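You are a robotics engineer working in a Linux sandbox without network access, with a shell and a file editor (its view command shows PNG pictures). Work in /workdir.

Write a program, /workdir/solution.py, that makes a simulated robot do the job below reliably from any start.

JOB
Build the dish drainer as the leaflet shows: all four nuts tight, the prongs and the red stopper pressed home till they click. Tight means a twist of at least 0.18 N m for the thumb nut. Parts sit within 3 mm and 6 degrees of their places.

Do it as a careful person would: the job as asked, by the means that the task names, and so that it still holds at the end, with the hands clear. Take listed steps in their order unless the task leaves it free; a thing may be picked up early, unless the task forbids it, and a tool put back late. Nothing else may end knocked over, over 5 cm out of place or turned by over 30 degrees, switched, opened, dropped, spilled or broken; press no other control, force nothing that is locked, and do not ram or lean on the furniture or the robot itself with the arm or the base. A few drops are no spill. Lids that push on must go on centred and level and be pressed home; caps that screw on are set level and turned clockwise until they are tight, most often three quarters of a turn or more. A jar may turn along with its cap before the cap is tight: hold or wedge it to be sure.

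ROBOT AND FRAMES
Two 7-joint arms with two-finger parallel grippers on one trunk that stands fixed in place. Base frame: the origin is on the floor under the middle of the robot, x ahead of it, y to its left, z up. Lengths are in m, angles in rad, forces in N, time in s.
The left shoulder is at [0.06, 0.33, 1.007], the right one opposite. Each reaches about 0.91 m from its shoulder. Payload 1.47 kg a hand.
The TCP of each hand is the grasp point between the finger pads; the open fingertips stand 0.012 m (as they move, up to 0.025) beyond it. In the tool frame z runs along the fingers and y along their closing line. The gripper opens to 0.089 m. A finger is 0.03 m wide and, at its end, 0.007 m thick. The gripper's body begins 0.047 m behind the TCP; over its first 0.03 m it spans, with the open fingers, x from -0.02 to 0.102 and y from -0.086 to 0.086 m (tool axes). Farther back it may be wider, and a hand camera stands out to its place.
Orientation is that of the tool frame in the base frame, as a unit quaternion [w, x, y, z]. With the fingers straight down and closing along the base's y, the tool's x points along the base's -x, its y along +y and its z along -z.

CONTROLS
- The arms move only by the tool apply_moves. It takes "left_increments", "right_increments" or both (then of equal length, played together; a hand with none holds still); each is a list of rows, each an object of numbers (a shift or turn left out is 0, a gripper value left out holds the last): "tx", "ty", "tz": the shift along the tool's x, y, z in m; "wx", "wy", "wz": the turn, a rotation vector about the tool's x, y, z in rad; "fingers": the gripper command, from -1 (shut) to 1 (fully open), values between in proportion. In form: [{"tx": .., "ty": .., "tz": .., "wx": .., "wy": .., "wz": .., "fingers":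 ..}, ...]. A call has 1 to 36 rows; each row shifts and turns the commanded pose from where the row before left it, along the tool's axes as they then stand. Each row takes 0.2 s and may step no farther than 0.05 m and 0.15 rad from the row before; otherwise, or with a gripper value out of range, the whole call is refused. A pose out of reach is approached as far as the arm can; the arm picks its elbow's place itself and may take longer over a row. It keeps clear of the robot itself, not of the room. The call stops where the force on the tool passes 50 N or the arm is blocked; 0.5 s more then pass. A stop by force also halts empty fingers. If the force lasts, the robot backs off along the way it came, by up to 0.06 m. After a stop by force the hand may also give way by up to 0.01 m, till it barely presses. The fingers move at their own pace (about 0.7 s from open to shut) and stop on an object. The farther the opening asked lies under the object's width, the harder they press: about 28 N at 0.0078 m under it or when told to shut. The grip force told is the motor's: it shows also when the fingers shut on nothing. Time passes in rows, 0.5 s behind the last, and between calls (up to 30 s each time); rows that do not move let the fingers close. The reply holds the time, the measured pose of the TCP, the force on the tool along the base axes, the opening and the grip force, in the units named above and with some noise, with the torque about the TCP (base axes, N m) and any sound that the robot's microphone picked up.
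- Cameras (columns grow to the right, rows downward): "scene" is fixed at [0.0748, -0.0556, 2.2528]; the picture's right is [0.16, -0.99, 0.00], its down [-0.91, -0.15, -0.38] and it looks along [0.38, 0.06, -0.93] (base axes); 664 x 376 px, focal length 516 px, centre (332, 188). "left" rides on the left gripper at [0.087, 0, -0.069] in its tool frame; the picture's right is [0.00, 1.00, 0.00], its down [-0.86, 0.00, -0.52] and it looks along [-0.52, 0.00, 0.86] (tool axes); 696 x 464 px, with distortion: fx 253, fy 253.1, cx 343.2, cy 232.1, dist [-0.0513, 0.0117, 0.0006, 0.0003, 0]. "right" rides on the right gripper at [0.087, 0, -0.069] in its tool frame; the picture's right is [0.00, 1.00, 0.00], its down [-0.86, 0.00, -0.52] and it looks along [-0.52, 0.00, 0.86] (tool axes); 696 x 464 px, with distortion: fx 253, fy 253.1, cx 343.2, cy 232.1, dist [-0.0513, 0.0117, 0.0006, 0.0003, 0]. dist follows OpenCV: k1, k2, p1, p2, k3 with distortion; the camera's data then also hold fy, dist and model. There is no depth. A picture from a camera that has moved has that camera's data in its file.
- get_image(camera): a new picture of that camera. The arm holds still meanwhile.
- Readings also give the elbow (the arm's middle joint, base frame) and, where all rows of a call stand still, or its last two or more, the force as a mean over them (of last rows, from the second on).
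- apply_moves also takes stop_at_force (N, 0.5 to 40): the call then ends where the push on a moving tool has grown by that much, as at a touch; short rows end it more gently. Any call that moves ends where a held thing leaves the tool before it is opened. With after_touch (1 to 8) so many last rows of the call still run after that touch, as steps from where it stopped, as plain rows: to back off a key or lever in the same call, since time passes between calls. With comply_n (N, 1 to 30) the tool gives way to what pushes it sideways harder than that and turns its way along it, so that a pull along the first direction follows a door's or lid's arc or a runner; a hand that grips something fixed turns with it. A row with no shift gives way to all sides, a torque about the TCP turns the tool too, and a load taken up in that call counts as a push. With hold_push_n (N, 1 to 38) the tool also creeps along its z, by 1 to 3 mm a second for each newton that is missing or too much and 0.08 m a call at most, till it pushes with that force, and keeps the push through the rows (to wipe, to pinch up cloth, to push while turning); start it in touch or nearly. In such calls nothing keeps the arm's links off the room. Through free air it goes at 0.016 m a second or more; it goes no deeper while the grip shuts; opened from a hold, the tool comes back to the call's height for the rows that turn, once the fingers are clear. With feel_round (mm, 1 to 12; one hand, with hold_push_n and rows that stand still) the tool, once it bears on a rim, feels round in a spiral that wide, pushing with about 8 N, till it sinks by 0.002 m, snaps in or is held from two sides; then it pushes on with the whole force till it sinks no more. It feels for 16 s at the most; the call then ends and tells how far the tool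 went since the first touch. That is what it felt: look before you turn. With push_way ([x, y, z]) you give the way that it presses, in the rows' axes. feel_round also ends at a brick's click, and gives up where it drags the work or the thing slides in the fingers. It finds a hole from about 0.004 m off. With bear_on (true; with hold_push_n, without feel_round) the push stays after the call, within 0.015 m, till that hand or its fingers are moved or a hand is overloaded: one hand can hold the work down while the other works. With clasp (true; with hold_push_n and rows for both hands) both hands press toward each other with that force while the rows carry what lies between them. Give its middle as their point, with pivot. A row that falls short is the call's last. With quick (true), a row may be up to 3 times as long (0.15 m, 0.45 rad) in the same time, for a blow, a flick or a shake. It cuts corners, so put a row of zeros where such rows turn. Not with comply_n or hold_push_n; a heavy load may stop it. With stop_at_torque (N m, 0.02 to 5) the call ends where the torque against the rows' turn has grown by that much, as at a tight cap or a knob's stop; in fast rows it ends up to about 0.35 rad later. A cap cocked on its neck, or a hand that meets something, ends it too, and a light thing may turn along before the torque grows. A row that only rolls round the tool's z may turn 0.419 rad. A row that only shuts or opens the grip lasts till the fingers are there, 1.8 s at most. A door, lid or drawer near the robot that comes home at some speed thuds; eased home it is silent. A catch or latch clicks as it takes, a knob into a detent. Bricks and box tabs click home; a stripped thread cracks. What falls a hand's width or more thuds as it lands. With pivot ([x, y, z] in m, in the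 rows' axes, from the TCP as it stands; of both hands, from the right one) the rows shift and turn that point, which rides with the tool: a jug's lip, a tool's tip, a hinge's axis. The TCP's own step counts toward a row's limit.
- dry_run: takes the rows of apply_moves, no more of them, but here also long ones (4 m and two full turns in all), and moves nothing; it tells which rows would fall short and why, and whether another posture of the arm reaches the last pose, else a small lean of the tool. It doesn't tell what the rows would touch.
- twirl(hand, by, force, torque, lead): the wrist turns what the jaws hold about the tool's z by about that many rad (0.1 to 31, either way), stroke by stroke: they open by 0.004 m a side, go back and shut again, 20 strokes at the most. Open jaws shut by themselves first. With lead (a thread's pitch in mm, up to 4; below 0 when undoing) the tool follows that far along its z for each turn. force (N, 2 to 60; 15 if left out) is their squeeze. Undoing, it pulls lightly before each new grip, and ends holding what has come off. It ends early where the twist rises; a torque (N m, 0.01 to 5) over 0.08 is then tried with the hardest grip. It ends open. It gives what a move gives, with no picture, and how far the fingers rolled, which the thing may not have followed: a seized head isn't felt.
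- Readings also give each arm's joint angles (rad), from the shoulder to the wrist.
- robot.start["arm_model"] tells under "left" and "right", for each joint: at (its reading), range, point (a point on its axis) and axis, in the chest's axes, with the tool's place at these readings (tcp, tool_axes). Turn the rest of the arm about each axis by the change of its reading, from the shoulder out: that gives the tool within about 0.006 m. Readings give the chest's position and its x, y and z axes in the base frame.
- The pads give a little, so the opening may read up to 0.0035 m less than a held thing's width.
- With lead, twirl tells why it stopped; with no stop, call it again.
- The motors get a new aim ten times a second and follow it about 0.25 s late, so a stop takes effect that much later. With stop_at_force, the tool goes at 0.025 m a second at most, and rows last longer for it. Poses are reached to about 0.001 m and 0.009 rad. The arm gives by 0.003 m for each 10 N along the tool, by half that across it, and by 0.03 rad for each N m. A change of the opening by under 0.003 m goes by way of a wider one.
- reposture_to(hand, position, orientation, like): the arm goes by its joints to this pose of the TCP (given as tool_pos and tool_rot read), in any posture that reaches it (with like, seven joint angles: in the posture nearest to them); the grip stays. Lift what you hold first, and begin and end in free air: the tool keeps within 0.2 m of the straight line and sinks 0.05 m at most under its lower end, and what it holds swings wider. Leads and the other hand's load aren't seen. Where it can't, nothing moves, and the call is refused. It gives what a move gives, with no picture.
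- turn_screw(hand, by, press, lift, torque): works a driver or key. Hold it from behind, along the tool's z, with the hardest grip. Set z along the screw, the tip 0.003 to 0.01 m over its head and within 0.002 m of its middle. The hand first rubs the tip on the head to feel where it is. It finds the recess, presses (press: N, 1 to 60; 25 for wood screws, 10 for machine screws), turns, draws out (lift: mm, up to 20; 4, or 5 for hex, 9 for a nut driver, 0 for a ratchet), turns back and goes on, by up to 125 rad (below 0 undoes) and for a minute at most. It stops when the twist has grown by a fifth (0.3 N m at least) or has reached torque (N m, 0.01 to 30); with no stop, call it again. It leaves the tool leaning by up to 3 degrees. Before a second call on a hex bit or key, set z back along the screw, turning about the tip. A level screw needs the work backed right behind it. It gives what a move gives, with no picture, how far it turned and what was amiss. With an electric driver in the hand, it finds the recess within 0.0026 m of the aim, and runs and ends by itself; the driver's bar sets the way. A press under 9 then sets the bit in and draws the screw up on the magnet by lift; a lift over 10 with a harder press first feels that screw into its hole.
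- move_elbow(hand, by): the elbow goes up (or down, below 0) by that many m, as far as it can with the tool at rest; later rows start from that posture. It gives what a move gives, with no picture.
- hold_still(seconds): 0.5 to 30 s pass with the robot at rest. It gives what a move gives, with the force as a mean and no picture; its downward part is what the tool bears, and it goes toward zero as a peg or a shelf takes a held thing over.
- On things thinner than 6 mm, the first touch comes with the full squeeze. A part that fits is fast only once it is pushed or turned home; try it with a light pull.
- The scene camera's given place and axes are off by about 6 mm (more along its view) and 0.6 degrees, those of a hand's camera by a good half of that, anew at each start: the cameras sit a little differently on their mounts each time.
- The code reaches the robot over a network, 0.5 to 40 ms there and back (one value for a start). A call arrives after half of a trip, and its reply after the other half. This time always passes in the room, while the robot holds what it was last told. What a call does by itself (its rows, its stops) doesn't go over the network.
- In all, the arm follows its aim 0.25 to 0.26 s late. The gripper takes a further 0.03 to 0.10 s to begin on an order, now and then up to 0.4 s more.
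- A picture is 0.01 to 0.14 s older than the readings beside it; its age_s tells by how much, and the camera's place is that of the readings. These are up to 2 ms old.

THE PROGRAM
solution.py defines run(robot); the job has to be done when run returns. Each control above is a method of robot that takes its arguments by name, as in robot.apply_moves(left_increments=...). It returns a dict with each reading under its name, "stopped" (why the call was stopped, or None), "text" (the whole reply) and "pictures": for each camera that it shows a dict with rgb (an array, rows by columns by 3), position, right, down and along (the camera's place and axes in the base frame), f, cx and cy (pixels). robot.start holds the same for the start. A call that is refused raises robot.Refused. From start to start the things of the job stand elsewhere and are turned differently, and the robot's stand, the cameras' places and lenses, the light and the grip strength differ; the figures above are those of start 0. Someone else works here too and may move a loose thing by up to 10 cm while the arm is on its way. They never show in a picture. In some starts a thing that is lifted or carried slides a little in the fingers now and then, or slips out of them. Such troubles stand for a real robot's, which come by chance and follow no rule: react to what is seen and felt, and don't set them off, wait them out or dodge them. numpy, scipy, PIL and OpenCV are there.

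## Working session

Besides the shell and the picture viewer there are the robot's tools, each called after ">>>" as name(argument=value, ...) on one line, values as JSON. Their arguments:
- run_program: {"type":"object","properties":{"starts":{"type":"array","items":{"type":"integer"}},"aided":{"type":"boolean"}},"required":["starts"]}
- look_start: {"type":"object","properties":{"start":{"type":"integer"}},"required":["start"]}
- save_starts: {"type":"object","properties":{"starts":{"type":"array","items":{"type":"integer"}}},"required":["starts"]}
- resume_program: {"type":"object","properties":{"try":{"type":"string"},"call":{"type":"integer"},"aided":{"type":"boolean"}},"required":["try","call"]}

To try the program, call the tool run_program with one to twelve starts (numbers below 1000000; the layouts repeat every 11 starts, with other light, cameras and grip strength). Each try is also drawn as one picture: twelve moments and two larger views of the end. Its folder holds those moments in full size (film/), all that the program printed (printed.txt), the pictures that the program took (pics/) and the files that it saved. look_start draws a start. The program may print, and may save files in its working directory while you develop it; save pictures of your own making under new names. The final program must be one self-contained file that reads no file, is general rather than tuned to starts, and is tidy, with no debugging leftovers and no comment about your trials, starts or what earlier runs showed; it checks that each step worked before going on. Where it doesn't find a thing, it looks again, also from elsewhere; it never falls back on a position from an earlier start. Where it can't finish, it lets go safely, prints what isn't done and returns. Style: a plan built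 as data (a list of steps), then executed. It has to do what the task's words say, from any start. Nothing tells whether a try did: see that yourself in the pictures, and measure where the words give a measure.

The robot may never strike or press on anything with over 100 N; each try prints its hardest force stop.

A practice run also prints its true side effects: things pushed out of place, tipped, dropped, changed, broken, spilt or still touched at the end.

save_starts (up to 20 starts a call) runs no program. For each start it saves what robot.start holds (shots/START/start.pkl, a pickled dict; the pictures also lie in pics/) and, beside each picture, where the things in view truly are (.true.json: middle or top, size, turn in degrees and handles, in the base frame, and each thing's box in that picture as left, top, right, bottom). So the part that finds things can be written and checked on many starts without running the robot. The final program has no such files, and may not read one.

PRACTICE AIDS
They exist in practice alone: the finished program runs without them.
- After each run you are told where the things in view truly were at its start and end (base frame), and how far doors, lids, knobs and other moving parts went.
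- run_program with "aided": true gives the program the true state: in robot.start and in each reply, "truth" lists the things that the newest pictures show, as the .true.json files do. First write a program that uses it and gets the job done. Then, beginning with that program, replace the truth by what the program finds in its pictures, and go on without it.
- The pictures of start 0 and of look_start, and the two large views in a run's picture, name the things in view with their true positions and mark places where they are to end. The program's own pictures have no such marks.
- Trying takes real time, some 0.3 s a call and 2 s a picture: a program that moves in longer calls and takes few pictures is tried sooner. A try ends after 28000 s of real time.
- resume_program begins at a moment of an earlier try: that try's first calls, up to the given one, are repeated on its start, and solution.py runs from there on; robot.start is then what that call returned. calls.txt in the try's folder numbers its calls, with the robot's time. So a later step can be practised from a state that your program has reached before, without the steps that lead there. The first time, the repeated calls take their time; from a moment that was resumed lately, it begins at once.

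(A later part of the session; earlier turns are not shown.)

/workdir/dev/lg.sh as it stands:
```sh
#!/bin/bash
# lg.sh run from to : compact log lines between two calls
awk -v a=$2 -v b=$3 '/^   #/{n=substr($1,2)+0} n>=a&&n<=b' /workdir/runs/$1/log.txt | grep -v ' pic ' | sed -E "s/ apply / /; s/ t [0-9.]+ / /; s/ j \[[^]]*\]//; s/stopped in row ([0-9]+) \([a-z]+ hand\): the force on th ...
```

>>> run_program(starts=[154,155,156,157,158,159,160,161,162,163,164,165], aided=true)

```text
start 154: the program ran to its end; ended at 1329 s after 957 calls; force stops 0; side effects: none; picture: runs/017_start154/film.png
truly, at the start (base frame, m): drainer base middle [0.584, -0.036, 0.764], turned -177.0 degrees; beech rail middle [0.595, 0.25, 0.752], turned 0.0 degrees; beech rail middle [0.595, 0.305, 0.752], turned 0.0 degrees; plate hoop middle [0.67, -0.217, 0.791], turned -90.0 degrees; plate hoop middle [0.67, -0.254, 0.791], turned -90.0 degrees; plate hoop middle [0.67, -0.292, 0.791], turned -90.0 degrees; plate hoop middle [0.67, -0.33, 0.791], turned -90.0 degrees; plate hoop middle [0.67, -0.368, 0.791], turned -90.0 degrees; plate hoop middle [0.67, -0.406, 0.791], turned -90.0 degrees; cutlery cup middle [0.538, -0.287, 0.788], turned -19.0 degrees; cutlery cup middle [0.69, -0.469, 0.784], turned 4.0 degrees; thumb nut middle [0.575, 0.15, 0.748], turned -174.0 degrees; thumb nut middle [0.884, 0.334, 0.748], turned 58.0 degrees; thumb nut middle [0.513, 0.131, 0.748], turned -117.0 degrees; thumb nut middle [0.453, 0.158, 0.748], turned 57.0 degrees; glass prong middle [0.507, 0.532, 0.783], turned 154.0 degrees
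truly, at the end (base frame, m): drainer base middle [0.541, -0.033, 0.764], turned -176.0 degrees; beech rail middle [0.576, -0.002, 0.768], turned 4.0 degrees; beech rail middle [0.583, -0.112, 0.768], turned 4.0 degrees; plate hoop middle [0.509, -0.062, 0.807], turned 4.0 degrees; plate hoop middle [0.53, -0.061, 0.807], turned 4.0 degrees; plate hoop middle [0.564, -0.058, 0.807], turned -176.0 degrees; plate hoop middle [0.594, -0.056, 0.807], turned -176.0 degrees; plate hoop middle [0.624, -0.054, 0.807], turned -176.0 degrees; plate hoop middle [0.655, -0.052, 0.807], turned -176.0 degrees; cutlery cup middle [0.538, -0.287, 0.788], turned -19.0 degrees; cutlery cup middle [0.69, -0.469, 0.784], turned 4.0 degrees; thumb nut middle [0.473, -0.12, 0.784], turned 146.0 degrees; thumb nut middle [0.466, -0.01, 0.784], turned 55.0 degrees; thumb nut middle [0.685, 0.006, 0.784], turned -109.0 degrees; thumb nut middle [0.693, -0.104, 0.784], turned 17.0 degrees; glass prong middle [0.507, 0.532, 0.783], turned 154.0 degrees
#405 fitting nut 4 of 4: the nut isn't where it was
#750 straightening hoop 1 of 6: the hoop still leans
#754 straightening hoop 1 of 6: the fingers met something beside the hoop
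#759 straightening hoop 1 of 6: the fingers met something beside the hoop
#774 straightening hoop 2 of 6: the fingers met something beside the hoop
#779 straightening hoop 2 of 6: the fingers met something beside the hoop
#784 straightening hoop 2 of 6: the fingers met something beside the hoop
#789 straightening hoop 2 of 6: the fingers met something beside the hoop
#794 straightening hoop 2 of 6: the fingers met something beside the hoop
#799 straightening hoop 2 of 6: the fingers met something beside the hoop
#814 straightening hoop 3 of 6: the fingers met something beside the hoop
#819 straightening hoop 3 of 6: the fingers met something beside the hoop
#824 straightening hoop 3 of 6: the fingers met something beside the hoop
#829 straightening hoop 3 of 6: the fingers met something beside the hoop
#834 straightening hoop 3 of 6: the fingers met something beside the hoop
#839 straightening hoop 3 of 6: the fingers met something beside the hoop
#844 straightening hoop 3 of 6: the fingers met something beside the hoop
#859 straightening hoop 4 of 6: the fingers met something beside the hoop
#874 straightening hoop 4 of 6: the fingers met something beside the hoop
#879 straightening hoop 4 of 6: the fingers met something beside the hoop
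#884 straightening hoop 4 of 6: the fingers met something beside the hoop
#899 straightening hoop 5 of 6: the fingers met something beside the hoop
#914 straightening hoop 5 of 6: the fingers met something beside the hoop
#919 straightening hoop 5 of 6: the fingers met something beside the hoop
#924 straightening hoop 5 of 6: the fingers met something beside the hoop
#929 straightening hoop 5 of 6: the fingers met something beside the hoop
#934 straightening hoop 5 of 6: the fingers met something beside the hoop
#939 straightening hoop 5 of 6: the fingers met something beside the hoop
#954 straightening hoop 5 of 6: the fingers met something beside the hoop
#957 Not done: straightening hoop 5 of 6, fitting hoop 6 of 6, straightening hoop 6 of 6, strai

start 155: the program ran to its end; ended at 854 s after 534 calls; force stops 0; side effects: none; picture: runs/017_start155/film.png
truly, at the start (base frame, m): drainer base middle [0.699, -0.097, 0.764], turned -89.0 degrees; beech rail middle [0.645, 0.15, 0.752], turned 0.0 degrees; beech rail middle [0.645, 0.205, 0.752], turned 0.0 degrees; plate hoop middle [0.72, -0.316, 0.791], turned -90.0 degrees; plate hoop middle [0.72, -0.355, 0.791], turned -90.0 degrees; plate hoop middle [0.72, -0.392, 0.791], turned -90.0 degrees; plate hoop middle [0.72, -0.431, 0.791], turned -90.0 degrees; plate hoop middle [0.72, -0.468, 0.791], turned -90.0 degrees; plate hoop middle [0.72, -0.506, 0.791], turned -90.0 degrees; cutlery cup middle [0.783, -0.604, 0.784], turned -87.0 degrees; cutlery cup middle [0.522, -0.481, 0.788], turned 103.0 degrees; thumb nut middle [0.521, 0.283, 0.752], turned -70.0 degrees; thumb nut middle [0.834, 0.335, 0.748], turned -48.0 degrees; thumb nut middle [0.574, 0.268, 0.752],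 turned -95.0 degrees; thumb nut middle [0.504, 0.397, 0.748], turned 154.0 degrees; glass prong middle [0.486, -0.065, 0.783], turned 179.0 degrees
truly, at the end (base frame, m): drainer base middle [0.626, -0.094, 0.764], turned -89.0 degrees; beech rail middle [0.707, -0.057, 0.768], turned 91.0 degrees; beech rail middle [0.597, -0.058, 0.768], turned -89.0 degrees; plate hoop middle [0.72, -0.316, 0.791], turned -90.0 degrees; plate hoop middle [0.72, -0.355, 0.791], turned -90.0 degrees; plate hoop middle [0.72, -0.392, 0.791], turned -90.0 degrees; plate hoop middle [0.72, -0.43, 0.791], turned -90.0 degrees; plate hoop middle [0.72, -0.468, 0.791], turned -90.0 degrees; plate hoop middle [0.72, -0.506, 0.791], turned -90.0 degrees; cutlery cup middle [0.783, -0.604, 0.784], turned -87.0 degrees; cutlery cup middle [0.522, -0.481, 0.788], turned 103.0 degrees; thumb nut middle [0.595, 0.051, 0.784], turned -144.0 degrees; thumb nut middle [0.821, 0.321, 0.748], turned -50.0 degrees; thumb nut middle [0.705, 0.053, 0.784], turned -143.0 degrees; thumb nut middle [0.709, -0.167, 0.784], turned 121.0 degrees; glass prong middle [0.549, -0.341, 0.787], turned 148.0 degrees
#349 fitting nut 3 of 4: the nut slid in the fingers
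#476 fitting nut 4 of 4: the nut slid in the fingers
#484 fitting nut 4 of 4: the left arm fell short: out of reach
#532 fitting nut 4 of 4: no hand can bring a nut to its place
#532 fitting nut 4 of 4: no hand can bring a nut to its place
#532 fitting nut 4 of 4: no hand can bring a nut to its place
#532 fitting nut 4 of 4: no hand can bring a nut to its place
#532 fitting nut 4 of 4: no hand can bring a nut to its place
#532 fitting nut 4 of 4: no hand can bring a nut to its place
#534 Not done: fitting nut 4 of 4, tightening nut 4 of 4, fitting hoop 1 of 6, straightening ho

start 156: the program ran to its end; ended at 1221 s after 847 calls; force stops 0; side effects: none; picture: runs/017_start156/film.png
truly, at the start (base frame, m): drainer base middle [0.535, 0.057, 0.764], turned -93.0 degrees; beech rail middle [0.545, 0.3, 0.752], turned 0.0 degrees; beech rail middle [0.545, 0.355, 0.752], turned 0.0 degrees; plate hoop middle [0.62, -0.167, 0.791], turned -90.0 degrees; plate hoop middle [0.62, -0.205, 0.791], turned -90.0 degrees; plate hoop middle [0.62, -0.243, 0.791], turned -90.0 degrees; plate hoop middle [0.62, -0.281, 0.791], turned -90.0 degrees; plate hoop middle [0.62, -0.319, 0.791], turned -90.0 degrees; plate hoop middle [0.62, -0.357, 0.791], turned -90.0 degrees; cutlery cup middle [0.544, -0.461, 0.784], turned -151.0 degrees; cutlery cup middle [0.853, -0.269, 0.784], turned -172.0 degrees; thumb nut middle [0.467, 0.468, 0.752], turned 51.0 degrees; thumb nut middle [0.738, 0.289, 0.748], turned -149.0 degrees; thumb nut middle [0.804, 0.437, 0.748], turned -145.0 degrees; thumb nut middle [0.518, 0.491, 0.752], turned 72.0 degrees; glass prong middle [0.369, 0.266, 0.783], turned 130.0 degrees
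truly, at the end (base frame, m): drainer base middle [0.533, 0.056, 0.764], turned -93.0 degrees; beech rail middle [0.507, 0.093, 0.768], turned -93.0 degrees; beech rail middle [0.617, 0.087, 0.768], turned -93.0 degrees; plate hoop middle [0.62, -0.166, 0.791], turned -90.0 degrees; plate hoop middle [0.56, 0.049, 0.807], turned -93.0 degrees; plate hoop middle [0.562, 0.079, 0.807], turned -93.0 degrees; plate hoop middle [0.563, 0.105, 0.807], turned -92.0 degrees; plate hoop middle [0.564, 0.134, 0.807], turned -92.0 degrees; plate hoop middle [0.566, 0.164, 0.807], turned -92.0 degrees; cutlery cup middle [0.544, -0.461, 0.784], turned -151.0 degrees; cutlery cup middle [0.853, -0.269, 0.784], turned -172.0 degrees; thumb nut middle [0.623, 0.197, 0.784], turned -44.0 degrees; thumb nut middle [0.611, -0.023, 0.784], turned 134.0 degrees; thumb nut middle [0.513, 0.203, 0.784], turned 131.0 degrees; thumb nut middle [0.501, -0.017, 0.784], turned 110.0 degrees; glass prong middle [0.369, 0.266, 0.783], turned 130.0 degrees
#295 fitting nut 3 of 4: the fingers missed the nut
#680 straightening hoop 2 of 6: the fingers met something beside the hoop
#780 straightening hoop 5 of 6: the fingers met something beside the hoop
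#809 straightening hoop 3 of 6: the fingers met something beside the hoop
#814 straightening hoop 3 of 6: the fingers met something beside the hoop
#819 straightening hoop 3 of 6: the fingers met something beside the hoop
#824 straightening hoop 3 of 6: the fingers met something beside the hoop
#829 straightening hoop 3 of 6: the fingers met something beside the hoop
#834 straightening hoop 3 of 6: the fingers met something beside the hoop
#839 straightening hoop 3 of 6: the fingers met something beside the hoop
#844 straightening hoop 3 of 6: the fingers met something beside the hoop
#847 Not done: straightening hoop 3 of 6, fitting hoop 4 of 6, straightening hoop 4 of 6, fitti

start 157: the program ran to its end; ended at 702 s after 454 calls; force stops 0; side effects: none; picture: runs/017_start157/film.png
truly, at the start (base frame, m): drainer base middle [0.484, -0.002, 0.764], turned 6.0 degrees; beech rail middle [0.495, 0.2, 0.752], turned 0.0 degrees; beech rail middle [0.495, 0.255, 0.752], turned 0.0 degrees; plate hoop middle [0.59, -0.26, 0.791], turned -93.0 degrees; plate hoop middle [0.588, -0.298, 0.791], turned -93.0 degrees; plate hoop middle [0.586, -0.336, 0.791], turned -93.0 degrees; plate hoop middle [0.585, -0.374, 0.791], turned -93.0 degrees; plate hoop middle [0.583, -0.412, 0.791], turned -93.0 degrees; plate hoop middle [0.581, -0.45, 0.791], turned -93.0 degrees; cutlery cup middle [0.475, -0.344, 0.788], turned 178.0 degrees; cutlery cup middle [0.548, -0.562, 0.784], turned 170.0 degrees; thumb nut middle [0.525, 0.473, 0.748], turned 13.0 degrees; thumb nut middle [0.663, 0.397, 0.748], turned 151.0 degrees; thumb nut middle [0.367, 0.312, 0.752], turned 84.0 degrees; thumb nut middle [0.501, 0.385, 0.752], turned -142.0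 degrees; glass prong middle [0.628, 0.3, 0.787], turned 91.0 degrees
truly, at the end (base frame, m): drainer base middle [0.484, -0.002, 0.764], turned 6.0 degrees; beech rail middle [0.452, -0.033, 0.768], turned 6.0 degrees; beech rail middle [0.44, 0.076, 0.768], turned 6.0 degrees; plate hoop middle [0.59, -0.26, 0.791], turned -93.0 degrees; plate hoop middle [0.588, -0.298, 0.791], turned -93.0 degrees; plate hoop middle [0.586, -0.336, 0.791], turned -93.0 degrees; plate hoop middle [0.585, -0.374, 0.791], turned -93.0 degrees; plate hoop middle [0.583, -0.412, 0.791], turned -93.0 degrees; plate hoop middle [0.581, -0.45, 0.791], turned -93.0 degrees; cutlery cup middle [0.475, -0.344, 0.788], turned 178.0 degrees; cutlery cup middle [0.548, -0.562, 0.784], turned 170.0 degrees; thumb nut middle [0.517, 0.524, 0.748], turned 27.0 degrees; thumb nut middle [0.663, 0.397, 0.748], turned 151.0 degrees; thumb nut middle [0.366, 0.312, 0.752], turned 84.0 degrees; glass prong middle [0.628, 0.3, 0.787], turned 91.0 degrees; glass prong middle [0.776, 0.278, 0.783], turned -74.0 degrees
#139 fitting nut 1 of 4: the nut slid in the fingers
#180 fitting nut 1 of 4: the nut slid in the fingers
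#222 fitting nut 1 of 4: the nut slid in the fingers
#264 fitting nut 1 of 4: the nut slid in the fingers
#324 fitting nut 1 of 4: the nut slid in the fingers
#366 fitting nut 1 of 4: the nut slid in the fingers
#399 fitting nut 1 of 4: the nut isn't where it was
#442 fitting nut 1 of 4: the nut slid in the fingers
#454 Not done: fitting nut 1 of 4, tightening nut 1 of 4, fitting nut 2 of 4, tightening nut 2

start 158: the program ran to its end; ended at 1893 s after 1286 calls; force stops 0; side effects: none; picture: runs/017_start158/film.png
truly, at the start (base frame, m): drainer base middle [0.682, 0.021, 0.764], turned -90.0 degrees; beech rail middle [0.645, 0.25, 0.752], turned 0.0 degrees; beech rail middle [0.645, 0.305, 0.752], turned 0.0 degrees; plate hoop middle [0.72, -0.216, 0.791], turned -90.0 degrees; plate hoop middle [0.72, -0.255, 0.791], turned -90.0 degrees; plate hoop middle [0.72, -0.292, 0.791], turned -90.0 degrees; plate hoop middle [0.72, -0.331, 0.791], turned -90.0 degrees; plate hoop middle [0.72, -0.368, 0.791], turned -90.0 degrees; plate hoop middle [0.72, -0.406, 0.791], turned -90.0 degrees; cutlery cup middle [0.504, -0.111, 0.784], turned -4.0 degrees; cutlery cup middle [0.612, -0.27, 0.788], turned 148.0 degrees; thumb nut middle [0.673, 0.433, 0.752], turned -29.0 degrees; thumb nut middle [0.469, 0.266, 0.748], turned 145.0 degrees; thumb nut middle [0.56, 0.375, 0.752], turned -53.0 degrees; thumb nut middle [0.655, 0.378, 0.752], turned 90.0 degrees; glass prong middle [0.462, 0.383, 0.783], turned -117.0 degrees
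truly, at the end (base frame, m): drainer base middle [0.627, 0.023, 0.764], turned -91.0 degrees; beech rail middle [0.6, 0.06, 0.768], turned -91.0 degrees; beech rail middle [0.709, 0.058, 0.768], turned -91.0 degrees; plate hoop middle [0.654, 0.013, 0.807], turned -90.0 degrees; plate hoop middle [0.654, 0.044, 0.807], turned -90.0 degrees; plate hoop middle [0.655, 0.099, 0.807], turned -91.0 degrees; plate hoop middle [0.655, 0.079, 0.807], turned -91.0 degrees; plate hoop middle [0.656, 0.133, 0.807], turned -90.0 degrees; plate hoop middle [0.654, -0.021, 0.807], turned -91.0 degrees; cutlery cup middle [0.551, -0.32, 0.788], turned -33.0 degrees; cutlery cup middle [0.613, -0.27, 0.788], turned 148.0 degrees; thumb nut middle [0.601, 0.169, 0.784], turned 33.0 degrees; thumb nut middle [0.599, -0.051, 0.784], turned 98.0 degrees; thumb nut middle [0.711, 0.168, 0.784], turned -90.0 degrees; thumb nut middle [0.709, -0.052, 0.784], turned 36.0 degrees; glass prong middle [0.462, 0.383, 0.783], turned -117.0 degrees
#796 fitting stopper 1 of 1: the stopper slid in the fingers
#909 fitting stopper 1 of 1: the right hand was stopped on its way down
#1037 fitting stopper 1 of 1: the stopper didn't come free
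#1089 straightening hoop 2 of 6: the fingers met something beside the hoop
#1094 straightening hoop 2 of 6: the fingers met something beside the hoop
#1099 straightening hoop 2 of 6: the fingers met something beside the hoop
#1104 straightening hoop 2 of 6: the fingers met something beside the hoop
#1129 straightening hoop 4 of 6: the fingers met something beside the hoop
#1144 straightening hoop 5 of 6: the fingers met something beside the hoop
#1207 fitting stopper 1 of 1: the fingers missed the stopper
#1248 straightening hoop 1 of 6: the fingers met something beside the hoop
#1253 straightening hoop 1 of 6: the fingers met something beside the hoop
#1268 straightening hoop 2 of 6: the fingers met something beside the hoop
#1273 straightening hoop 2 of 6: the fingers met something beside the hoop
#1278 straightening hoop 2 of 6: the fingers met something beside the hoop
#1283 straightening hoop 2 of 6: the fingers met something beside the hoop
#1286 Not done: straightening hoop 2 of 6, fitting hoop 3 of 6, straightening hoop 3 of 6, fitti

start 159: the program ran to its end; ended at 1381 s after 1003 calls; force stops 0; side effects: none; picture: runs/017_start159/film.png
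truly, at the start (base frame, m): drainer base middle [0.562, 0.059, 0.764], turned -87.0 degrees; beech rail middle [0.545, 0.3, 0.752], turned 0.0 degrees; beech rail middle [0.545, 0.355, 0.752], turned 0.0 degrees; plate hoop middle [0.62, -0.166, 0.791], turned -90.0 degrees; plate hoop middle [0.62, -0.205, 0.791], turned -90.0 degrees; plate hoop middle [0.62, -0.243, 0.791], turned -90.0 degrees; plate hoop middle [0.62, -0.281, 0.791], turned -90.0 degrees; plate hoop middle [0.62, -0.318, 0.791], turned -90.0 degrees; plate hoop middle [0.62, -0.356, 0.791], turned -90.0 degrees; cutlery cup middle [0.589, -0.459, 0.784], turned 168.0 degrees; cutlery cup middle [0.388, 0.136, 0.784], turned 90.0 degrees; thumb nut middle [0.527, 0.591, 0.748], turned 121.0 degrees; thumb nut middle [0.769, 0.349, 0.748], turned 48.0 degrees; thumb nut middle [0.629, 0.454, 0.752], turned -36.0 degrees; thumb nut middle [0.664, 0.403, 0.752], turned 151.0 degrees; glass prong middle [0.474, 0.586, 0.783], turned 65.0 degrees
truly, at the end (base frame, m): drainer base middle [0.561, 0.058, 0.764], turned -87.0 degrees; beech rail middle [0.64, 0.098, 0.768], turned -87.0 degrees; beech rail middle [0.531, 0.092, 0.768], turned -87.0 degrees; plate hoop middle [0.589, 0.02, 0.807], turned -86.0 degrees; plate hoop middle [0.588, 0.05, 0.807], turned -86.0 degrees; plate hoop middle [0.586, 0.08, 0.807], turned -86.0 degrees; plate hoop middle [0.585, 0.11, 0.807], turned -86.0 degrees; plate hoop middle [0.583, 0.14, 0.807], turned -86.0 degrees; plate hoop middle [0.582, 0.17, 0.807], turned -86.0 degrees; cutlery cup middle [0.638, -0.065, 0.792], turned -158.0 degrees; cutlery cup middle [0.557, -0.068, 0.792], turned 77.0 degrees; thumb nut middle [0.526, 0.202, 0.784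], turned 92.0 degrees; thumb nut middle [0.536, -0.017, 0.784], turned -44.0 degrees; thumb nut middle [0.636, 0.207, 0.784], turned -107.0 degrees; thumb nut middle [0.646, -0.012, 0.784], turned 156.0 degrees; glass prong middle [0.477, 0.014, 0.792], turned -8.0 degrees
#1003 The dish drainer is built.

start 160: the program ran to its end; ended at 1694 s after 1183 calls; force stops 0; side effects: none; picture: runs/017_start160/film.png
truly, at the start (base frame, m): drainer base middle [0.635, -0.038, 0.764], turned -87.0 degrees; beech rail middle [0.595, 0.2, 0.752], turned 0.0 degrees; beech rail middle [0.595, 0.255, 0.752], turned 0.0 degrees; plate hoop middle [0.67, -0.266, 0.791], turned -90.0 degrees; plate hoop middle [0.67, -0.304, 0.791], turned -90.0 degrees; plate hoop middle [0.67, -0.343, 0.791], turned -90.0 degrees; plate hoop middle [0.67, -0.381, 0.791], turned -90.0 degrees; plate hoop middle [0.67, -0.418, 0.791], turned -90.0 degrees; plate hoop middle [0.67, -0.456, 0.791], turned -90.0 degrees; cutlery cup middle [0.554, -0.279, 0.788], turned 8.0 degrees; cutlery cup middle [0.447, -0.128, 0.784], turned 4.0 degrees; thumb nut middle [0.64, 0.463, 0.748], turned 127.0 degrees; thumb nut middle [0.478, 0.337, 0.752], turned 110.0 degrees; thumb nut middle [0.808, 0.345, 0.748], turned 177.0 degrees; thumb nut middle [0.491, 0.388, 0.752], turned 115.0 degrees; glass prong middle [0.628, 0.321, 0.787], turned -178.0 degrees
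truly, at the end (base frame, m): drainer base middle [0.599, -0.035, 0.764], turned -87.0 degrees; beech rail middle [0.57, 0.0, 0.768], turned -87.0 degrees; beech rail middle [0.679, 0.005, 0.768], turned -87.0 degrees; plate hoop middle [0.624, 0.018, 0.807], turned -86.0 degrees; plate hoop middle [0.621, 0.077, 0.807], turned -86.0 degrees; plate hoop middle [0.622, 0.047, 0.807], turned -86.0 degrees; plate hoop middle [0.625, -0.013, 0.807], turned -86.0 degrees; plate hoop middle [0.627, -0.043, 0.807], turned -86.0 degrees; plate hoop middle [0.628, -0.072, 0.807], turned -86.0 degrees; cutlery cup middle [0.678, -0.159, 0.792], turned -2.0 degrees; cutlery cup middle [0.596, -0.163, 0.792], turned 25.0 degrees; thumb nut middle [0.674, 0.115, 0.784], turned 86.0 degrees; thumb nut middle [0.564, 0.109, 0.784], turned 85.0 degrees; thumb nut middle [0.685, -0.105, 0.784], turned 120.0 degrees; thumb nut middle [0.575, -0.111, 0.784], turned -35.0 degrees; glass prong middle [0.515, -0.08, 0.792], turned 141.0 degrees
#71 bringing the base within reach: the pink cup isn't where it was
#457 fitting nut 4 of 4: the nut slid in the fingers
#488 fitting nut 4 of 4: the nut isn't where it was
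#1145 straightening hoop 5 of 6: the fingers met something beside the hoop
#1183 The dish drainer is built.

start 161: the program ran to its end; ended at 1206 s after 806 calls; force stops 0; side effects: none; picture: runs/017_start161/film.png
truly, at the start (base frame, m): drainer base middle [0.448, 0.062, 0.764], turned -89.0 degrees; beech rail middle [0.395, 0.3, 0.752], turned 0.0 degrees; beech rail middle [0.395, 0.355, 0.752], turned 0.0 degrees; plate hoop middle [0.47, -0.166, 0.791], turned -90.0 degrees; plate hoop middle [0.47, -0.205, 0.791], turned -90.0 degrees; plate hoop middle [0.47, -0.243, 0.791], turned -90.0 degrees; plate hoop middle [0.47, -0.281, 0.791], turned -90.0 degrees; plate hoop middle [0.47, -0.318, 0.791], turned -90.0 degrees; plate hoop middle [0.47, -0.356, 0.791], turned -90.0 degrees; cutlery cup middle [0.529, -0.443, 0.784], turned 177.0 degrees; cutlery cup middle [0.352, -0.269, 0.788], turned -169.0 degrees; thumb nut middle [0.363, 0.413, 0.752], turned -44.0 degrees; thumb nut middle [0.675, 0.434, 0.748], turned 108.0 degrees; thumb nut middle [0.21, 0.205, 0.748], turned -88.0 degrees; thumb nut middle [0.265, 0.582, 0.748], turned -57.0 degrees; glass prong middle [0.219, 0.353, 0.783], turned -17.0 degrees
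truly, at the end (base frame, m): drainer base middle [0.445, 0.065, 0.764], turned -88.0 degrees; beech rail middle [0.416, 0.1, 0.768], turned -88.0 degrees; beech rail middle [0.526, 0.105, 0.768], turned -88.0 degrees; plate hoop middle [0.47, -0.166, 0.791], turned -90.0 degrees; plate hoop middle [0.47, -0.205, 0.791], turned -90.0 degrees; plate hoop middle [0.47, -0.243, 0.791], turned -90.0 degrees; plate hoop middle [0.47, -0.281, 0.791], turned -90.0 degrees; plate hoop middle [0.47, -0.318, 0.791], turned -90.0 degrees; plate hoop middle [0.47, -0.356, 0.791], turned -90.0 degrees; cutlery cup middle [0.529, -0.443, 0.784], turned 177.0 degrees; cutlery cup middle [0.352, -0.269, 0.788], turned -169.0 degrees; thumb nut middle [0.522, 0.214, 0.784], turned -94.0 degrees; thumb nut middle [0.529, -0.006, 0.784], turned 51.0 degrees; thumb nut middle [0.21, 0.205, 0.748], turned -88.0 degrees; thumb nut middle [0.412, 0.21, 0.784], turned -107.0 degrees; glass prong middle [0.219, 0.353, 0.783], turned -17.0 degrees
#132 fitting nut 1 of 4: the nut slid in the fingers
#465 fitting nut 4 of 4: the nut isn't where it was
#513 fitting nut 4 of 4: the nut isn't where it was
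#561 fitting nut 4 of 4: the nut isn't where it was
#608 fitting nut 4 of 4: the nut isn't where it was
#657 fitting nut 4 of 4: the nut isn't where it was
#705 fitting nut 4 of 4: the nut isn't where it was
#755 fitting nut 4 of 4: the nut isn't where it was
#803 fitting nut 4 of 4: the nut isn't where it was
#806 Not done: fitting nut 4 of 4, tightening nut 4 of 4, fitting hoop 1 of 6, straightening ho

start 162: the program ran to its end; ended at 1337 s after 924 calls; force stops 0; side effects: none; picture: runs/017_start162/film.png
truly, at the start (base frame, m): drainer base middle [0.593, 0.051, 0.764], turned -89.0 degrees; beech rail middle [0.545, 0.3, 0.752], turned 0.0 degrees; beech rail middle [0.545, 0.355, 0.752], turned 0.0 degrees; plate hoop middle [0.62, -0.166, 0.791], turned -90.0 degrees; plate hoop middle [0.62, -0.205, 0.791], turned -90.0 degrees; plate hoop middle [0.62, -0.243, 0.791], turned -90.0 degrees; plate hoop middle [0.62, -0.281, 0.791], turned -90.0 degrees; plate hoop middle [0.62, -0.318, 0.791], turned -90.0 degrees; plate hoop middle [0.62, -0.356, 0.791], turned -90.0 degrees; cutlery cup middle [0.398, 0.049, 0.784], turned -14.0 degrees; cutlery cup middle [0.584, -0.438, 0.784], turned -67.0 degrees; thumb nut middle [0.375, 0.33, 0.748], turned 71.0 degrees; thumb nut middle [0.504, 0.445, 0.752], turned -54.0 degrees; thumb nut middle [0.417, 0.161, 0.748], turned -75.0 degrees; thumb nut middle [0.596, 0.576, 0.748], turned 51.0 degrees; glass prong middle [0.569, 0.485, 0.787], turned -4.0 degrees
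truly, at the end (base frame, m): drainer base middle [0.589, 0.051, 0.764], turned -89.0 degrees; beech rail middle [0.56, 0.086, 0.768], turned -90.0 degrees; beech rail middle [0.671, 0.088, 0.768], turned -89.0 degrees; plate hoop middle [0.615, 0.162, 0.807], turned -88.0 degrees; plate hoop middle [0.616, 0.017, 0.807], turned -89.0 degrees; plate hoop middle [0.616, 0.042, 0.807], turned -89.0 degrees; plate hoop middle [0.615, 0.073, 0.807], turned -89.0 degrees; plate hoop middle [0.615, 0.102, 0.807], turned -88.0 degrees; plate hoop middle [0.614, 0.132, 0.807], turned -88.0 degrees; cutlery cup middle [0.398, 0.049, 0.784], turned -14.0 degrees; cutlery cup middle [0.584, -0.438, 0.784], turned -67.0 degrees; thumb nut middle [0.561, -0.023, 0.784], turned 30.0 degrees; thumb nut middle [0.671, -0.022, 0.784], turned -112.0 degrees; thumb nut middle [0.559, 0.197, 0.784], turned -90.0 degrees; thumb nut middle [0.669, 0.198, 0.784], turned -10.0 degrees; glass prong middle [0.569, 0.485, 0.787], turned -4.0 degrees
#414 fitting nut 4 of 4: the nut isn't where it was
#676 straightening hoop 3 of 6: the hoop still leans
#767 straightening hoop 5 of 6: the hoop still leans
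#837 straightening hoop 6 of 6: the fingers met something beside the hoop
#852 straightening hoop 6 of 6: the fingers met something beside the hoop
#891 straightening hoop 5 of 6: the fingers met something beside the hoop
#896 straightening hoop 5 of 6: the fingers met something beside the hoop
#901 straightening hoop 5 of 6: the fingers met something beside the hoop
#906 straightening hoop 5 of 6: the fingers met something beside the hoop
#911 straightening hoop 5 of 6: the fingers met something beside the hoop
#916 straightening hoop 5 of 6: the fingers met something beside the hoop
#921 straightening hoop 5 of 6: the fingers met something beside the hoop
#924 Not done: straightening hoop 5 of 6, fitting hoop 6 of 6, straightening hoop 6 of 6, strai

start 163: the program ran to its end; ended at 2630 s after 1825 calls; force stops 0; side effects: pressed on towel rail with the arm or base; picture: runs/017_start163/film.png
truly, at the start (base frame, m): drainer base middle [0.678, 0.055, 0.764], turned -87.0 degrees; beech rail middle [0.645, 0.3, 0.752], turned 0.0 degrees; beech rail middle [0.645, 0.355, 0.752], turned 0.0 degrees; plate hoop middle [0.724, -0.181, 0.791], turned -91.0 degrees; plate hoop middle [0.723, -0.219, 0.791], turned -91.0 degrees; plate hoop middle [0.723, -0.257, 0.791], turned -91.0 degrees; plate hoop middle [0.723, -0.295, 0.791], turned -91.0 degrees; plate hoop middle [0.722, -0.333, 0.791], turned -91.0 degrees; plate hoop middle [0.722, -0.371, 0.791], turned -91.0 degrees; cutlery cup middle [0.491, -0.004, 0.784], turned 14.0 degrees; cutlery cup middle [0.605, -0.222, 0.788], turned -50.0 degrees; thumb nut middle [0.497, 0.114, 0.748], turned -5.0 degrees; thumb nut middle [0.501, 0.215, 0.748], turned 97.0 degrees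; thumb nut middle [0.459, 0.421, 0.748], turned -38.0 degrees; thumb nut middle [0.675, 0.438, 0.752], turned -81.0 degrees; glass prong middle [0.517, 0.569, 0.783], turned -74.0 degrees
truly, at the end (base frame, m): drainer base middle [0.596, 0.055, 0.764], turned -87.0 degrees; beech rail middle [0.567, 0.09, 0.768], turned -87.0 degrees; beech rail middle [0.676, 0.096, 0.768], turned -87.0 degrees; plate hoop middle [0.625, 0.018, 0.807], turned -86.0 degrees; plate hoop middle [0.624, 0.048, 0.807], turned -86.0 degrees; plate hoop middle [0.622, 0.078, 0.807], turned -86.0 degrees; plate hoop middle [0.621, 0.108, 0.807], turned -86.0 degrees; plate hoop middle [0.619, 0.137, 0.807], turned -86.0 degrees; plate hoop middle [0.617, 0.167, 0.807], turned -86.0 degrees; cutlery cup middle [0.551, -0.28, 0.788], turned -13.0 degrees; cutlery cup middle [0.605, -0.222, 0.788], turned -50.0 degrees; thumb nut middle [0.67, 0.206, 0.784], turned 10.0 degrees; thumb nut middle [0.573, -0.02, 0.784], turned 102.0 degrees; thumb nut middle [0.56, 0.2, 0.784], turned -65.0 degrees; thumb nut middle [0.682, -0.014, 0.784], turned -140.0 degrees; glass prong middle [0.517, 0.569, 0.783], turned -74.0 degrees
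#165 fitting rail 2 of 2: the left arm fell short: stopped in row 1 (left hand): the held thing
#541 fitting nut 4 of 4: the nut isn't where it was
#772 straightening hoop 3 of 6: the hoop still leans
#1007 fitting stopper 1 of 1: the right arm fell short: stopped in row 4 (right hand): the arm w
#1008 fitting stopper 1 of 1: the right arm fell short: stopped in row 1 (right hand): the arm w
#1009 straightening hoop 1 of 6: the right arm fell short: stopped in row 2 (right hand): the ar
#1010 straightening hoop 1 of 6: the right arm fell short: stopped in row 2 (right hand): the ar
#1011 straightening hoop 1 of 6: the right arm fell short: stopped in row 2 (right hand): the ar
#1012 straightening hoop 1 of 6: the right arm fell short: stopped in row 2 (right hand): the ar
#1013 straightening hoop 1 of 6: the right arm fell short: stopped in row 2 (right hand): the ar
#1166 fitting stopper 1 of 1: the right arm fell short: stopped in row 3 (right hand): the arm w
#1168 fitting stopper 1 of 1: the right arm fell short: stopped in row 3 (right hand): the arm w
#1207 straightening hoop 1 of 6: the fingers met something beside the hoop
#1212 straightening hoop 1 of 6: the fingers met something beside the hoop
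#1227 straightening hoop 2 of 6: the fingers met something beside the hoop
#1242 straightening hoop 3 of 6: the fingers met something beside the hoop
#1257 straightening hoop 4 of 6: the fingers met something beside the hoop
#1272 straightening hoop 5 of 6: the fingers met something beside the hoop
#1277 straightening hoop 5 of 6: the fingers met something beside the hoop
#1445 fitting stopper 1 of 1: the stopper wouldn't go into its place
#1557 fitting stopper 1 of 1: the stopper slid in the fingers
#1677 fitting stopper 1 of 1: the stopper slid in the fingers
#1808 fitting stopper 1 of 1: the stopper slid in the fingers
#1823 Not done: fitting stopper 1 of 1, fitting green cup 1 of 1, fitting pink cup 1 of 1, fitti

start 164: the program ran to its end; ended at 1219 s after 801 calls; force stops 0; side effects: none; picture: runs/017_start164/film.png
truly, at the start (base frame, m): drainer base middle [0.647, 0.001, 0.764], turned -89.0 degrees; beech rail middle [0.583, 0.298, 0.752], turned -176.0 degrees; beech rail middle [0.415, 0.308, 0.748], turned 93.0 degrees; plate hoop middle [0.67, -0.216, 0.791], turned -90.0 degrees; plate hoop middle [0.67, -0.255, 0.791], turned -90.0 degrees; plate hoop middle [0.67, -0.293, 0.791], turned -90.0 degrees; plate hoop middle [0.67, -0.331, 0.791], turned -90.0 degrees; plate hoop middle [0.67, -0.368, 0.791], turned -90.0 degrees; plate hoop middle [0.67, -0.406, 0.791], turned -90.0 degrees; cutlery cup middle [0.538, -0.487, 0.784], turned 143.0 degrees; cutlery cup middle [0.442, -0.021, 0.784], turned -18.0 degrees; thumb nut middle [0.679, 0.376, 0.752], turned 65.0 degrees; thumb nut middle [0.471, 0.245, 0.752], turned 149.0 degrees; thumb nut middle [0.625, 0.512, 0.748], turned -16.0 degrees; thumb nut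 middle [0.678, 0.427, 0.752], turned -60.0 degrees; glass prong middle [0.84, 0.324, 0.783], turned 119.0 degrees
truly, at the end (base frame, m): drainer base middle [0.616, 0.006, 0.764], turned -87.0 degrees; beech rail middle [0.696, 0.047, 0.768], turned 93.0 degrees; beech rail middle [0.586, 0.04, 0.768], turned -87.0 degrees; plate hoop middle [0.67, -0.216, 0.791], turned -90.0 degrees; plate hoop middle [0.67, -0.255, 0.791], turned -90.0 degrees; plate hoop middle [0.67, -0.293, 0.791], turned -90.0 degrees; plate hoop middle [0.67, -0.331, 0.791], turned -90.0 degrees; plate hoop middle [0.67, -0.368, 0.791], turned -90.0 degrees; plate hoop middle [0.67, -0.406, 0.791], turned -90.0 degrees; cutlery cup middle [0.538, -0.487, 0.784], turned 143.0 degrees; cutlery cup middle [0.442, -0.021, 0.784], turned -18.0 degrees; thumb nut middle [0.701, -0.063, 0.784], turned -23.0 degrees; thumb nut middle [0.473, 0.244, 0.752], turned 146.0 degrees; thumb nut middle [0.69, 0.156, 0.784], turned -95.0 degrees; thumb nut middle [0.678, 0.427, 0.752], turned -60.0 degrees; glass prong middle [0.84, 0.324, 0.783], turned 119.0 degrees
#272 fitting nut 2 of 4: the nut isn't where it was
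#459 fitting nut 3 of 4: the nut isn't where it was
#507 fitting nut 3 of 4: the nut isn't where it was
#558 fitting nut 3 of 4: the nut isn't where it was
#606 fitting nut 3 of 4: the nut isn't where it was
#655 fitting nut 3 of 4: the nut isn't where it was
#712 fitting nut 3 of 4: the nut slid in the fingers
#744 fitting nut 3 of 4: the nut isn't where it was
#798 fitting nut 3 of 4: the nut isn't where it was
#801 Not done: fitting nut 3 of 4, tightening nut 3 of 4, fitting nut 4 of 4, tightening nut 4

start 165: the program ran to its end; ended at 1151 s after 807 calls; force stops 0; side effects: none; picture: runs/017_start165/film.png
truly, at the start (base frame, m): drainer base middle [0.584, -0.036, 0.764], turned -177.0 degrees; beech rail middle [0.595, 0.25, 0.752], turned 0.0 degrees; beech rail middle [0.595, 0.305, 0.752], turned 0.0 degrees; plate hoop middle [0.67, -0.217, 0.791], turned -90.0 degrees; plate hoop middle [0.67, -0.254, 0.791], turned -90.0 degrees; plate hoop middle [0.67, -0.292, 0.791], turned -90.0 degrees; plate hoop middle [0.67, -0.33, 0.791], turned -90.0 degrees; plate hoop middle [0.67, -0.368, 0.791], turned -90.0 degrees; plate hoop middle [0.67, -0.406, 0.791], turned -90.0 degrees; cutlery cup middle [0.538, -0.287, 0.788], turned -19.0 degrees; cutlery cup middle [0.69, -0.469, 0.784], turned 4.0 degrees; thumb nut middle [0.575, 0.15, 0.748], turned -174.0 degrees; thumb nut middle [0.884, 0.334, 0.748], turned 58.0 degrees; thumb nut middle [0.513, 0.131, 0.748], turned -117.0 degrees; thumb nut middle [0.453, 0.158, 0.748], turned 57.0 degrees; glass prong middle [0.507, 0.532, 0.783], turned 154.0 degrees
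truly, at the end (base frame, m): drainer base middle [0.54, -0.031, 0.764], turned -177.0 degrees; beech rail middle [0.574, -0.001, 0.768], turned 3.0 degrees; beech rail middle [0.581, -0.11, 0.768], turned 3.0 degrees; plate hoop middle [0.652, -0.052, 0.807], turned 4.0 degrees; plate hoop middle [0.622, -0.053, 0.807], turned 4.0 degrees; plate hoop middle [0.592, -0.055, 0.807], turned 4.0 degrees; plate hoop middle [0.561, -0.056, 0.807], turned 4.0 degrees; plate hoop middle [0.537, -0.057, 0.807], turned 4.0 degrees; plate hoop middle [0.671, -0.405, 0.791], turned -90.0 degrees; cutlery cup middle [0.539, -0.287, 0.788], turned -18.0 degrees; cutlery cup middle [0.69, -0.469, 0.784], turned 4.0 degrees; thumb nut middle [0.471, -0.117, 0.784], turned 144.0 degrees; thumb nut middle [0.465, -0.007, 0.784], turned 61.0 degrees; thumb nut middle [0.684, 0.005, 0.784], turned -100.0 degrees; thumb nut middle [0.69, -0.104, 0.784], turned 18.0 degrees; glass prong middle [0.507, 0.532, 0.783], turned 154.0 degrees
#318 fitting nut 3 of 4: the nut isn't where it was
#719 straightening hoop 5 of 6: the fingers met something beside the hoop
#754 straightening hoop 5 of 6: the fingers met something beside the hoop
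#759 straightening hoop 5 of 6: the fingers met something beside the hoop
#764 straightening hoop 5 of 6: the fingers met something beside the hoop
#769 straightening hoop 4 of 6: the fingers met something beside the hoop
#774 straightening hoop 4 of 6: the fingers met something beside the hoop
#779 straightening hoop 4 of 6: the fingers met something beside the hoop
#784 straightening hoop 4 of 6: the fingers met something beside the hoop
#789 straightening hoop 4 of 6: the fingers met something beside the hoop
#794 straightening hoop 4 of 6: the fingers met something beside the hoop
#799 straightening hoop 4 of 6: the fingers met something beside the hoop
#804 straightening hoop 4 of 6: the fingers met something beside the hoop
#807 Not done: straightening hoop 4 of 6, fitting hoop 5 of 6, straightening hoop 5 of 6, fitti
```

```bash
cd /workdir; tail -qn1 runs/017_*/log.txt | cut -c1-10 | tr '\n' ' '; echo; dev/lg.sh 017_start165 708 724 190; echo; dev/lg.sh 017_start154 741 759 190; echo; dev/lg.sh 017_start156 804 814 190
```

```text
real 2213. real 1483. real 1801. real 1009. real 3195. real 2237. real 2632. real 1680. real 2062. real 4021. real 1674. real 1896. 
 fit check_load hoop m1.00 [-0.3 0.4 -0. -3.2 -0.1 0. ] [532.6 -56.7 788.3]
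 inhand hoop err(tool) [-1.7 21.3 32.4] tilt 0 est 0.4
 fit check_base base m0.94 [ 0.3 -0.5 0. 0. 0. -1.1] [539.7 -31.4 740. ]
 fit line_up sockets m0.85 [-0. 0.5 0. 0. 0. 4.6] [539.7 -30.9 740. ]
 #709 r 1 [529.8 -60.1 880.3] F [0.4, -1.3, 0.2] Tz -0.02 w 4.9 25.9 
 #710 r 1 [528.8 -59.6 878.1] F [0.7, -0.2, -0.1] Tz 0.01 w 4.9 26.0 
 #711 r 1 [529.3 -58.8 875.8] F [0.1, 0.6, -1.1] Tz -0.01 w 4.9 26.0 
 #712 r 13 [529.6 -59. 859.5] F [0.4, -2.2, -0.1] Tz -0.02 w 4.9 26.2 {force': 4} STOP r11 
 #713 r 1 [529.3 -58.1 859.6] F [0.0, -0.3, -0.2] Tz 0.04 w 14.8 0.1 
 #714 r 2 [520.2 -57.4 892.7] F [0.5, -0.1, 0.7] Tz -0.01 w 14.8 0.0 
> look_around
 fit check_base base m0.95 [-0.2 0.1 0. 0. 0. 0.3] [539.5 -31.3 740. ]
 seated hoop True m0.92 [ -0.5 -1.1 -0.2 -133.7 -3.5 7.5]
 truth [(' hoop', [4, 25, 67], 181, 8)]
 #716 r 4 [531.9 -57.2 891. ] F [-0.1, 0.1, 0.5] Tz -0.01 w 14.8 0.1 
> look_around
 fit check_base base m0.97 [-0.1 0.3 0. 0. 0. 0. ] [539.4 -31.1 740. ]
 seated hoop True m0.89 [ -0.2 -0.9 -0.2 -131.8 -7.1 9.1]
 #718 r 2 [541.9 -55.7 890.2] F [0.8, 0.3, 0.3] Tz -0.02 w 14.8 0.1 
 #719 r 6 [542.4 -56.8 867.7] F [0.3, 0.2, 0.9] Tz 0.0 w 14.8 0.0 {force': 4} STOP r6 
PRINT #719 Trouble in straightening hoop 5 of 6: the fingers met something beside the hoop
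> recover
 #720 r 2 [541.2 -56.1 889.5] F [-0.3, -0.4, 1.0] Tz -0.01 w 14.8 0.1 
 SEEN [('hoop', [0.537, -0.057, 0.807], 8), ('hoop', [0.671, -0.405, 0.791], 7)]
 truth []
 #721 r 4 [650.9 -50.7 889.2] F [-0.3, 1.0, 0.5] Tz 0.0 w 14.8 0.1 
> look_around
 fit check_base base m0.89 [-0.1 -0.4 0. 0. 0. -0.8] [539.3 -31.5 740. ]
 seated hoop True m0.85 [-0.2 0.2 0. 8.9 -3.7 17.1]
 #723 r 2 [650. -51.4 889.7] F [-0.4, 0.4, 0.2] Tz 0.0 w 14.8 0.0 
 #724 r 6 [650.7 -52.2 860.3] F [0.3, 0.4, 0.0] Tz 0.07 w 14.8 0.1 {force': 4} 

 #741 r 5 [652.2 -54.4 892.4] F [0.0, 0.2, -0.2] Tz 0.0 w 15.2 0.0 
> look_around
 fit check_base base m0.81 [ 0.5 -0. 0. 0. 0. -0.1] [541.6 -32.6 740. ]
 seated hoop True m0.75 [-0.7 -0. -0.2 -1.4 -0.4 7.1]
 #743 r 2 [653.2 -52.5 892.4] F [-0.3, 0.3, 0.8] Tz -0.02 w 15.2 0.0 
 #744 r 7 [654.2 -53.1 860.8] F [-0.5, 1.1, -0.7] Tz -0.02 w 15.2 0.0 {force': 4} 
 #745 r 1 [653.7 -53.2 863. ] F [-0.4, 0.2, -0.3] Tz -0.03 w 8.0 0.0 
 #746 r 1 [654. -54.3 860.9] F [0.2, 1.6, 0.0] Tz 0.01 w 8.0 0.0 
 #747 r 16 [655. -53.4 861.9] F [-0.3, 0.0, -0.3] Tz -0.12 w 9.9 3.0 {torque': 0.1} STOP r16 
 #748 r 1 [655. -53.5 861.9] F [0.9, 0.1, -0.1] Tz 0.02 w 14.5 0.0 
 #749 r 2 [655.4 -53.5 892.3] F [0.0, 0.5, 0.3] Tz -0.01 w 14.5 0.1 
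> look_around
 fit check_base base m0.90 [-0.2 0.4 0. 0. 0. -1.3] [541.4 -32.2 740. ]
 seated hoop True m0.84 [ 0.2 0.4 0.1 122.9 -4.2 -1.1]
PRINT #750 Trouble in straightening hoop 1 of 6: the hoop still leans
> recover
 #751 r 3 [653.9 -53.3 892.4] F [0.3, 0.9, 0.1] Tz 0.01 w 14.5 0.1 
> look_around
 fit check_base base m0.92 [ 0.1 -0.1 0. 0. 0. 2.1] [541.5 -32.3 740. ]
 seated hoop True m0.84 [ -0.3 1.3 -0.1 136.7 -1.6 -6.8]
 #753 r 2 [643.5 -53.7 891.6] F [0.2, 0.1, 0.9] Tz -0.03 w 14.5 0.1 
 #754 r 7 [644.2 -53.4 867.7] F [-0.8, 0.6, 0.7] Tz -0.04 w 14.5 0.0 {force': 4} STOP r7 
PRINT #754 Trouble in straightening hoop 1 of 6: the fingers met something beside the hoop
> recover
 #755 r 2 [644.3 -53.2 892.6] F [0.9, -0.7, 0.5] Tz 0.01 w 14.5 0.0 
 SEEN [('hoop', [0.649, -0.052, 0.807], 8)]
 truth []
 #756 r 2 [653.6 -53.8 892.2] F [-0.2, 0.2, 0.5] Tz 0.02 w 14.5 0.1 
> look_around
 fit check_base base m0.92 [ 0.4 -0.2 0. 0. 0. -0.8] [541.9 -32.5 740. ]
 seated hoop True m0.84 [ -0.2 0.9 0. 129.3 -3. -3.2]
 #758 r 2 [643.1 -53.6 892.7] F [0.1, 0.0, -0.4] Tz -0.03 w 14.5 0.0 
 #759 r 7 [643.2 -53.7 868. ] F [-0.5, -0.9, 1.0] Tz 0.03 w 14.5 0.0 {force': 4} STOP r7 
PRINT #759 Trouble in straightening hoop 1 of 6: the fingers met something beside the hoop
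> recover

 #804 l 2 [564.4 134.7 891. ] F [0.0, 0.1, 1.0] Tz 0.01 w 13.8 0.2 
> look_around
 fit check_base base m0.93 [-0. -0.3 0. 0. 0. -0.1] [532.7 55.2 740. ]
 seated hoop True m0.90 [-0.5 -0.5 0. 12.5 1.5 11.2]
 truth [(' hoop', [-80, 27, 67], 1, 1)]
 #806 l 3 [563.5 104.5 891.4] F [-0.2, -0.1, -0.2] Tz 0.04 w 13.8 0.1 
> look_around
 fit check_base base m0.94 [0.1 0.3 0. 0. 0. 0.4] [532.8 55.5 740. ]
 seated hoop True m0.83 [ -0.7 -0.6 -0. -7.7 -11.5 12.9]
 #808 l 2 [562.2 105.1 890.9] F [-0.8, -0.1, 0.3] Tz 0.0 w 13.8 0.0 
 #809 l 6 [560.7 103.9 867.1] F [-0.8, -0.2, -0.4] Tz -0.02 w 13.8 0.1 {force': 4} STOP r6 
PRINT #809 Trouble in straightening hoop 3 of 6: the fingers met something beside the hoop
> recover
 #810 l 2 [560.9 105.3 889. ] F [0.1, -0.1, -0.4] Tz 0.0 w 13.8 0.2 
 SEEN [('hoop', [0.62, -0.166, 0.791], 5), ('hoop', [0.56, 0.049, 0.807], 8), ('hoop', [0.562, 0.079, 0.807], 8)]
 truth []
 #811 l 2 [562.7 106.2 889.3] F [-0.3, -0.8, -0.5] Tz 0.01 w 13.8 0.1 
> look_around
 fit check_base base m0.91 [-0.1 -0.2 0. 0. 0. 0.3] [532.6 55.3 740. ]
 seated hoop True m0.82 [ -0.5 -0.5 0. -8.9 -10. 12.7]
 #813 l 2 [560.8 106.5 889.3] F [-0.2, 0.7, -0.6] Tz 0.03 w 13.8 0.0 
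 #814 l 6 [561.5 106.1 867.2] F [-0.6, -0.1, 0.7] Tz 0.04 w 13.8 0.2 {force': 4} STOP r6 
PRINT #814 Trouble in straightening hoop 3 of 6: the fingers met something beside the hoop
> recover
```

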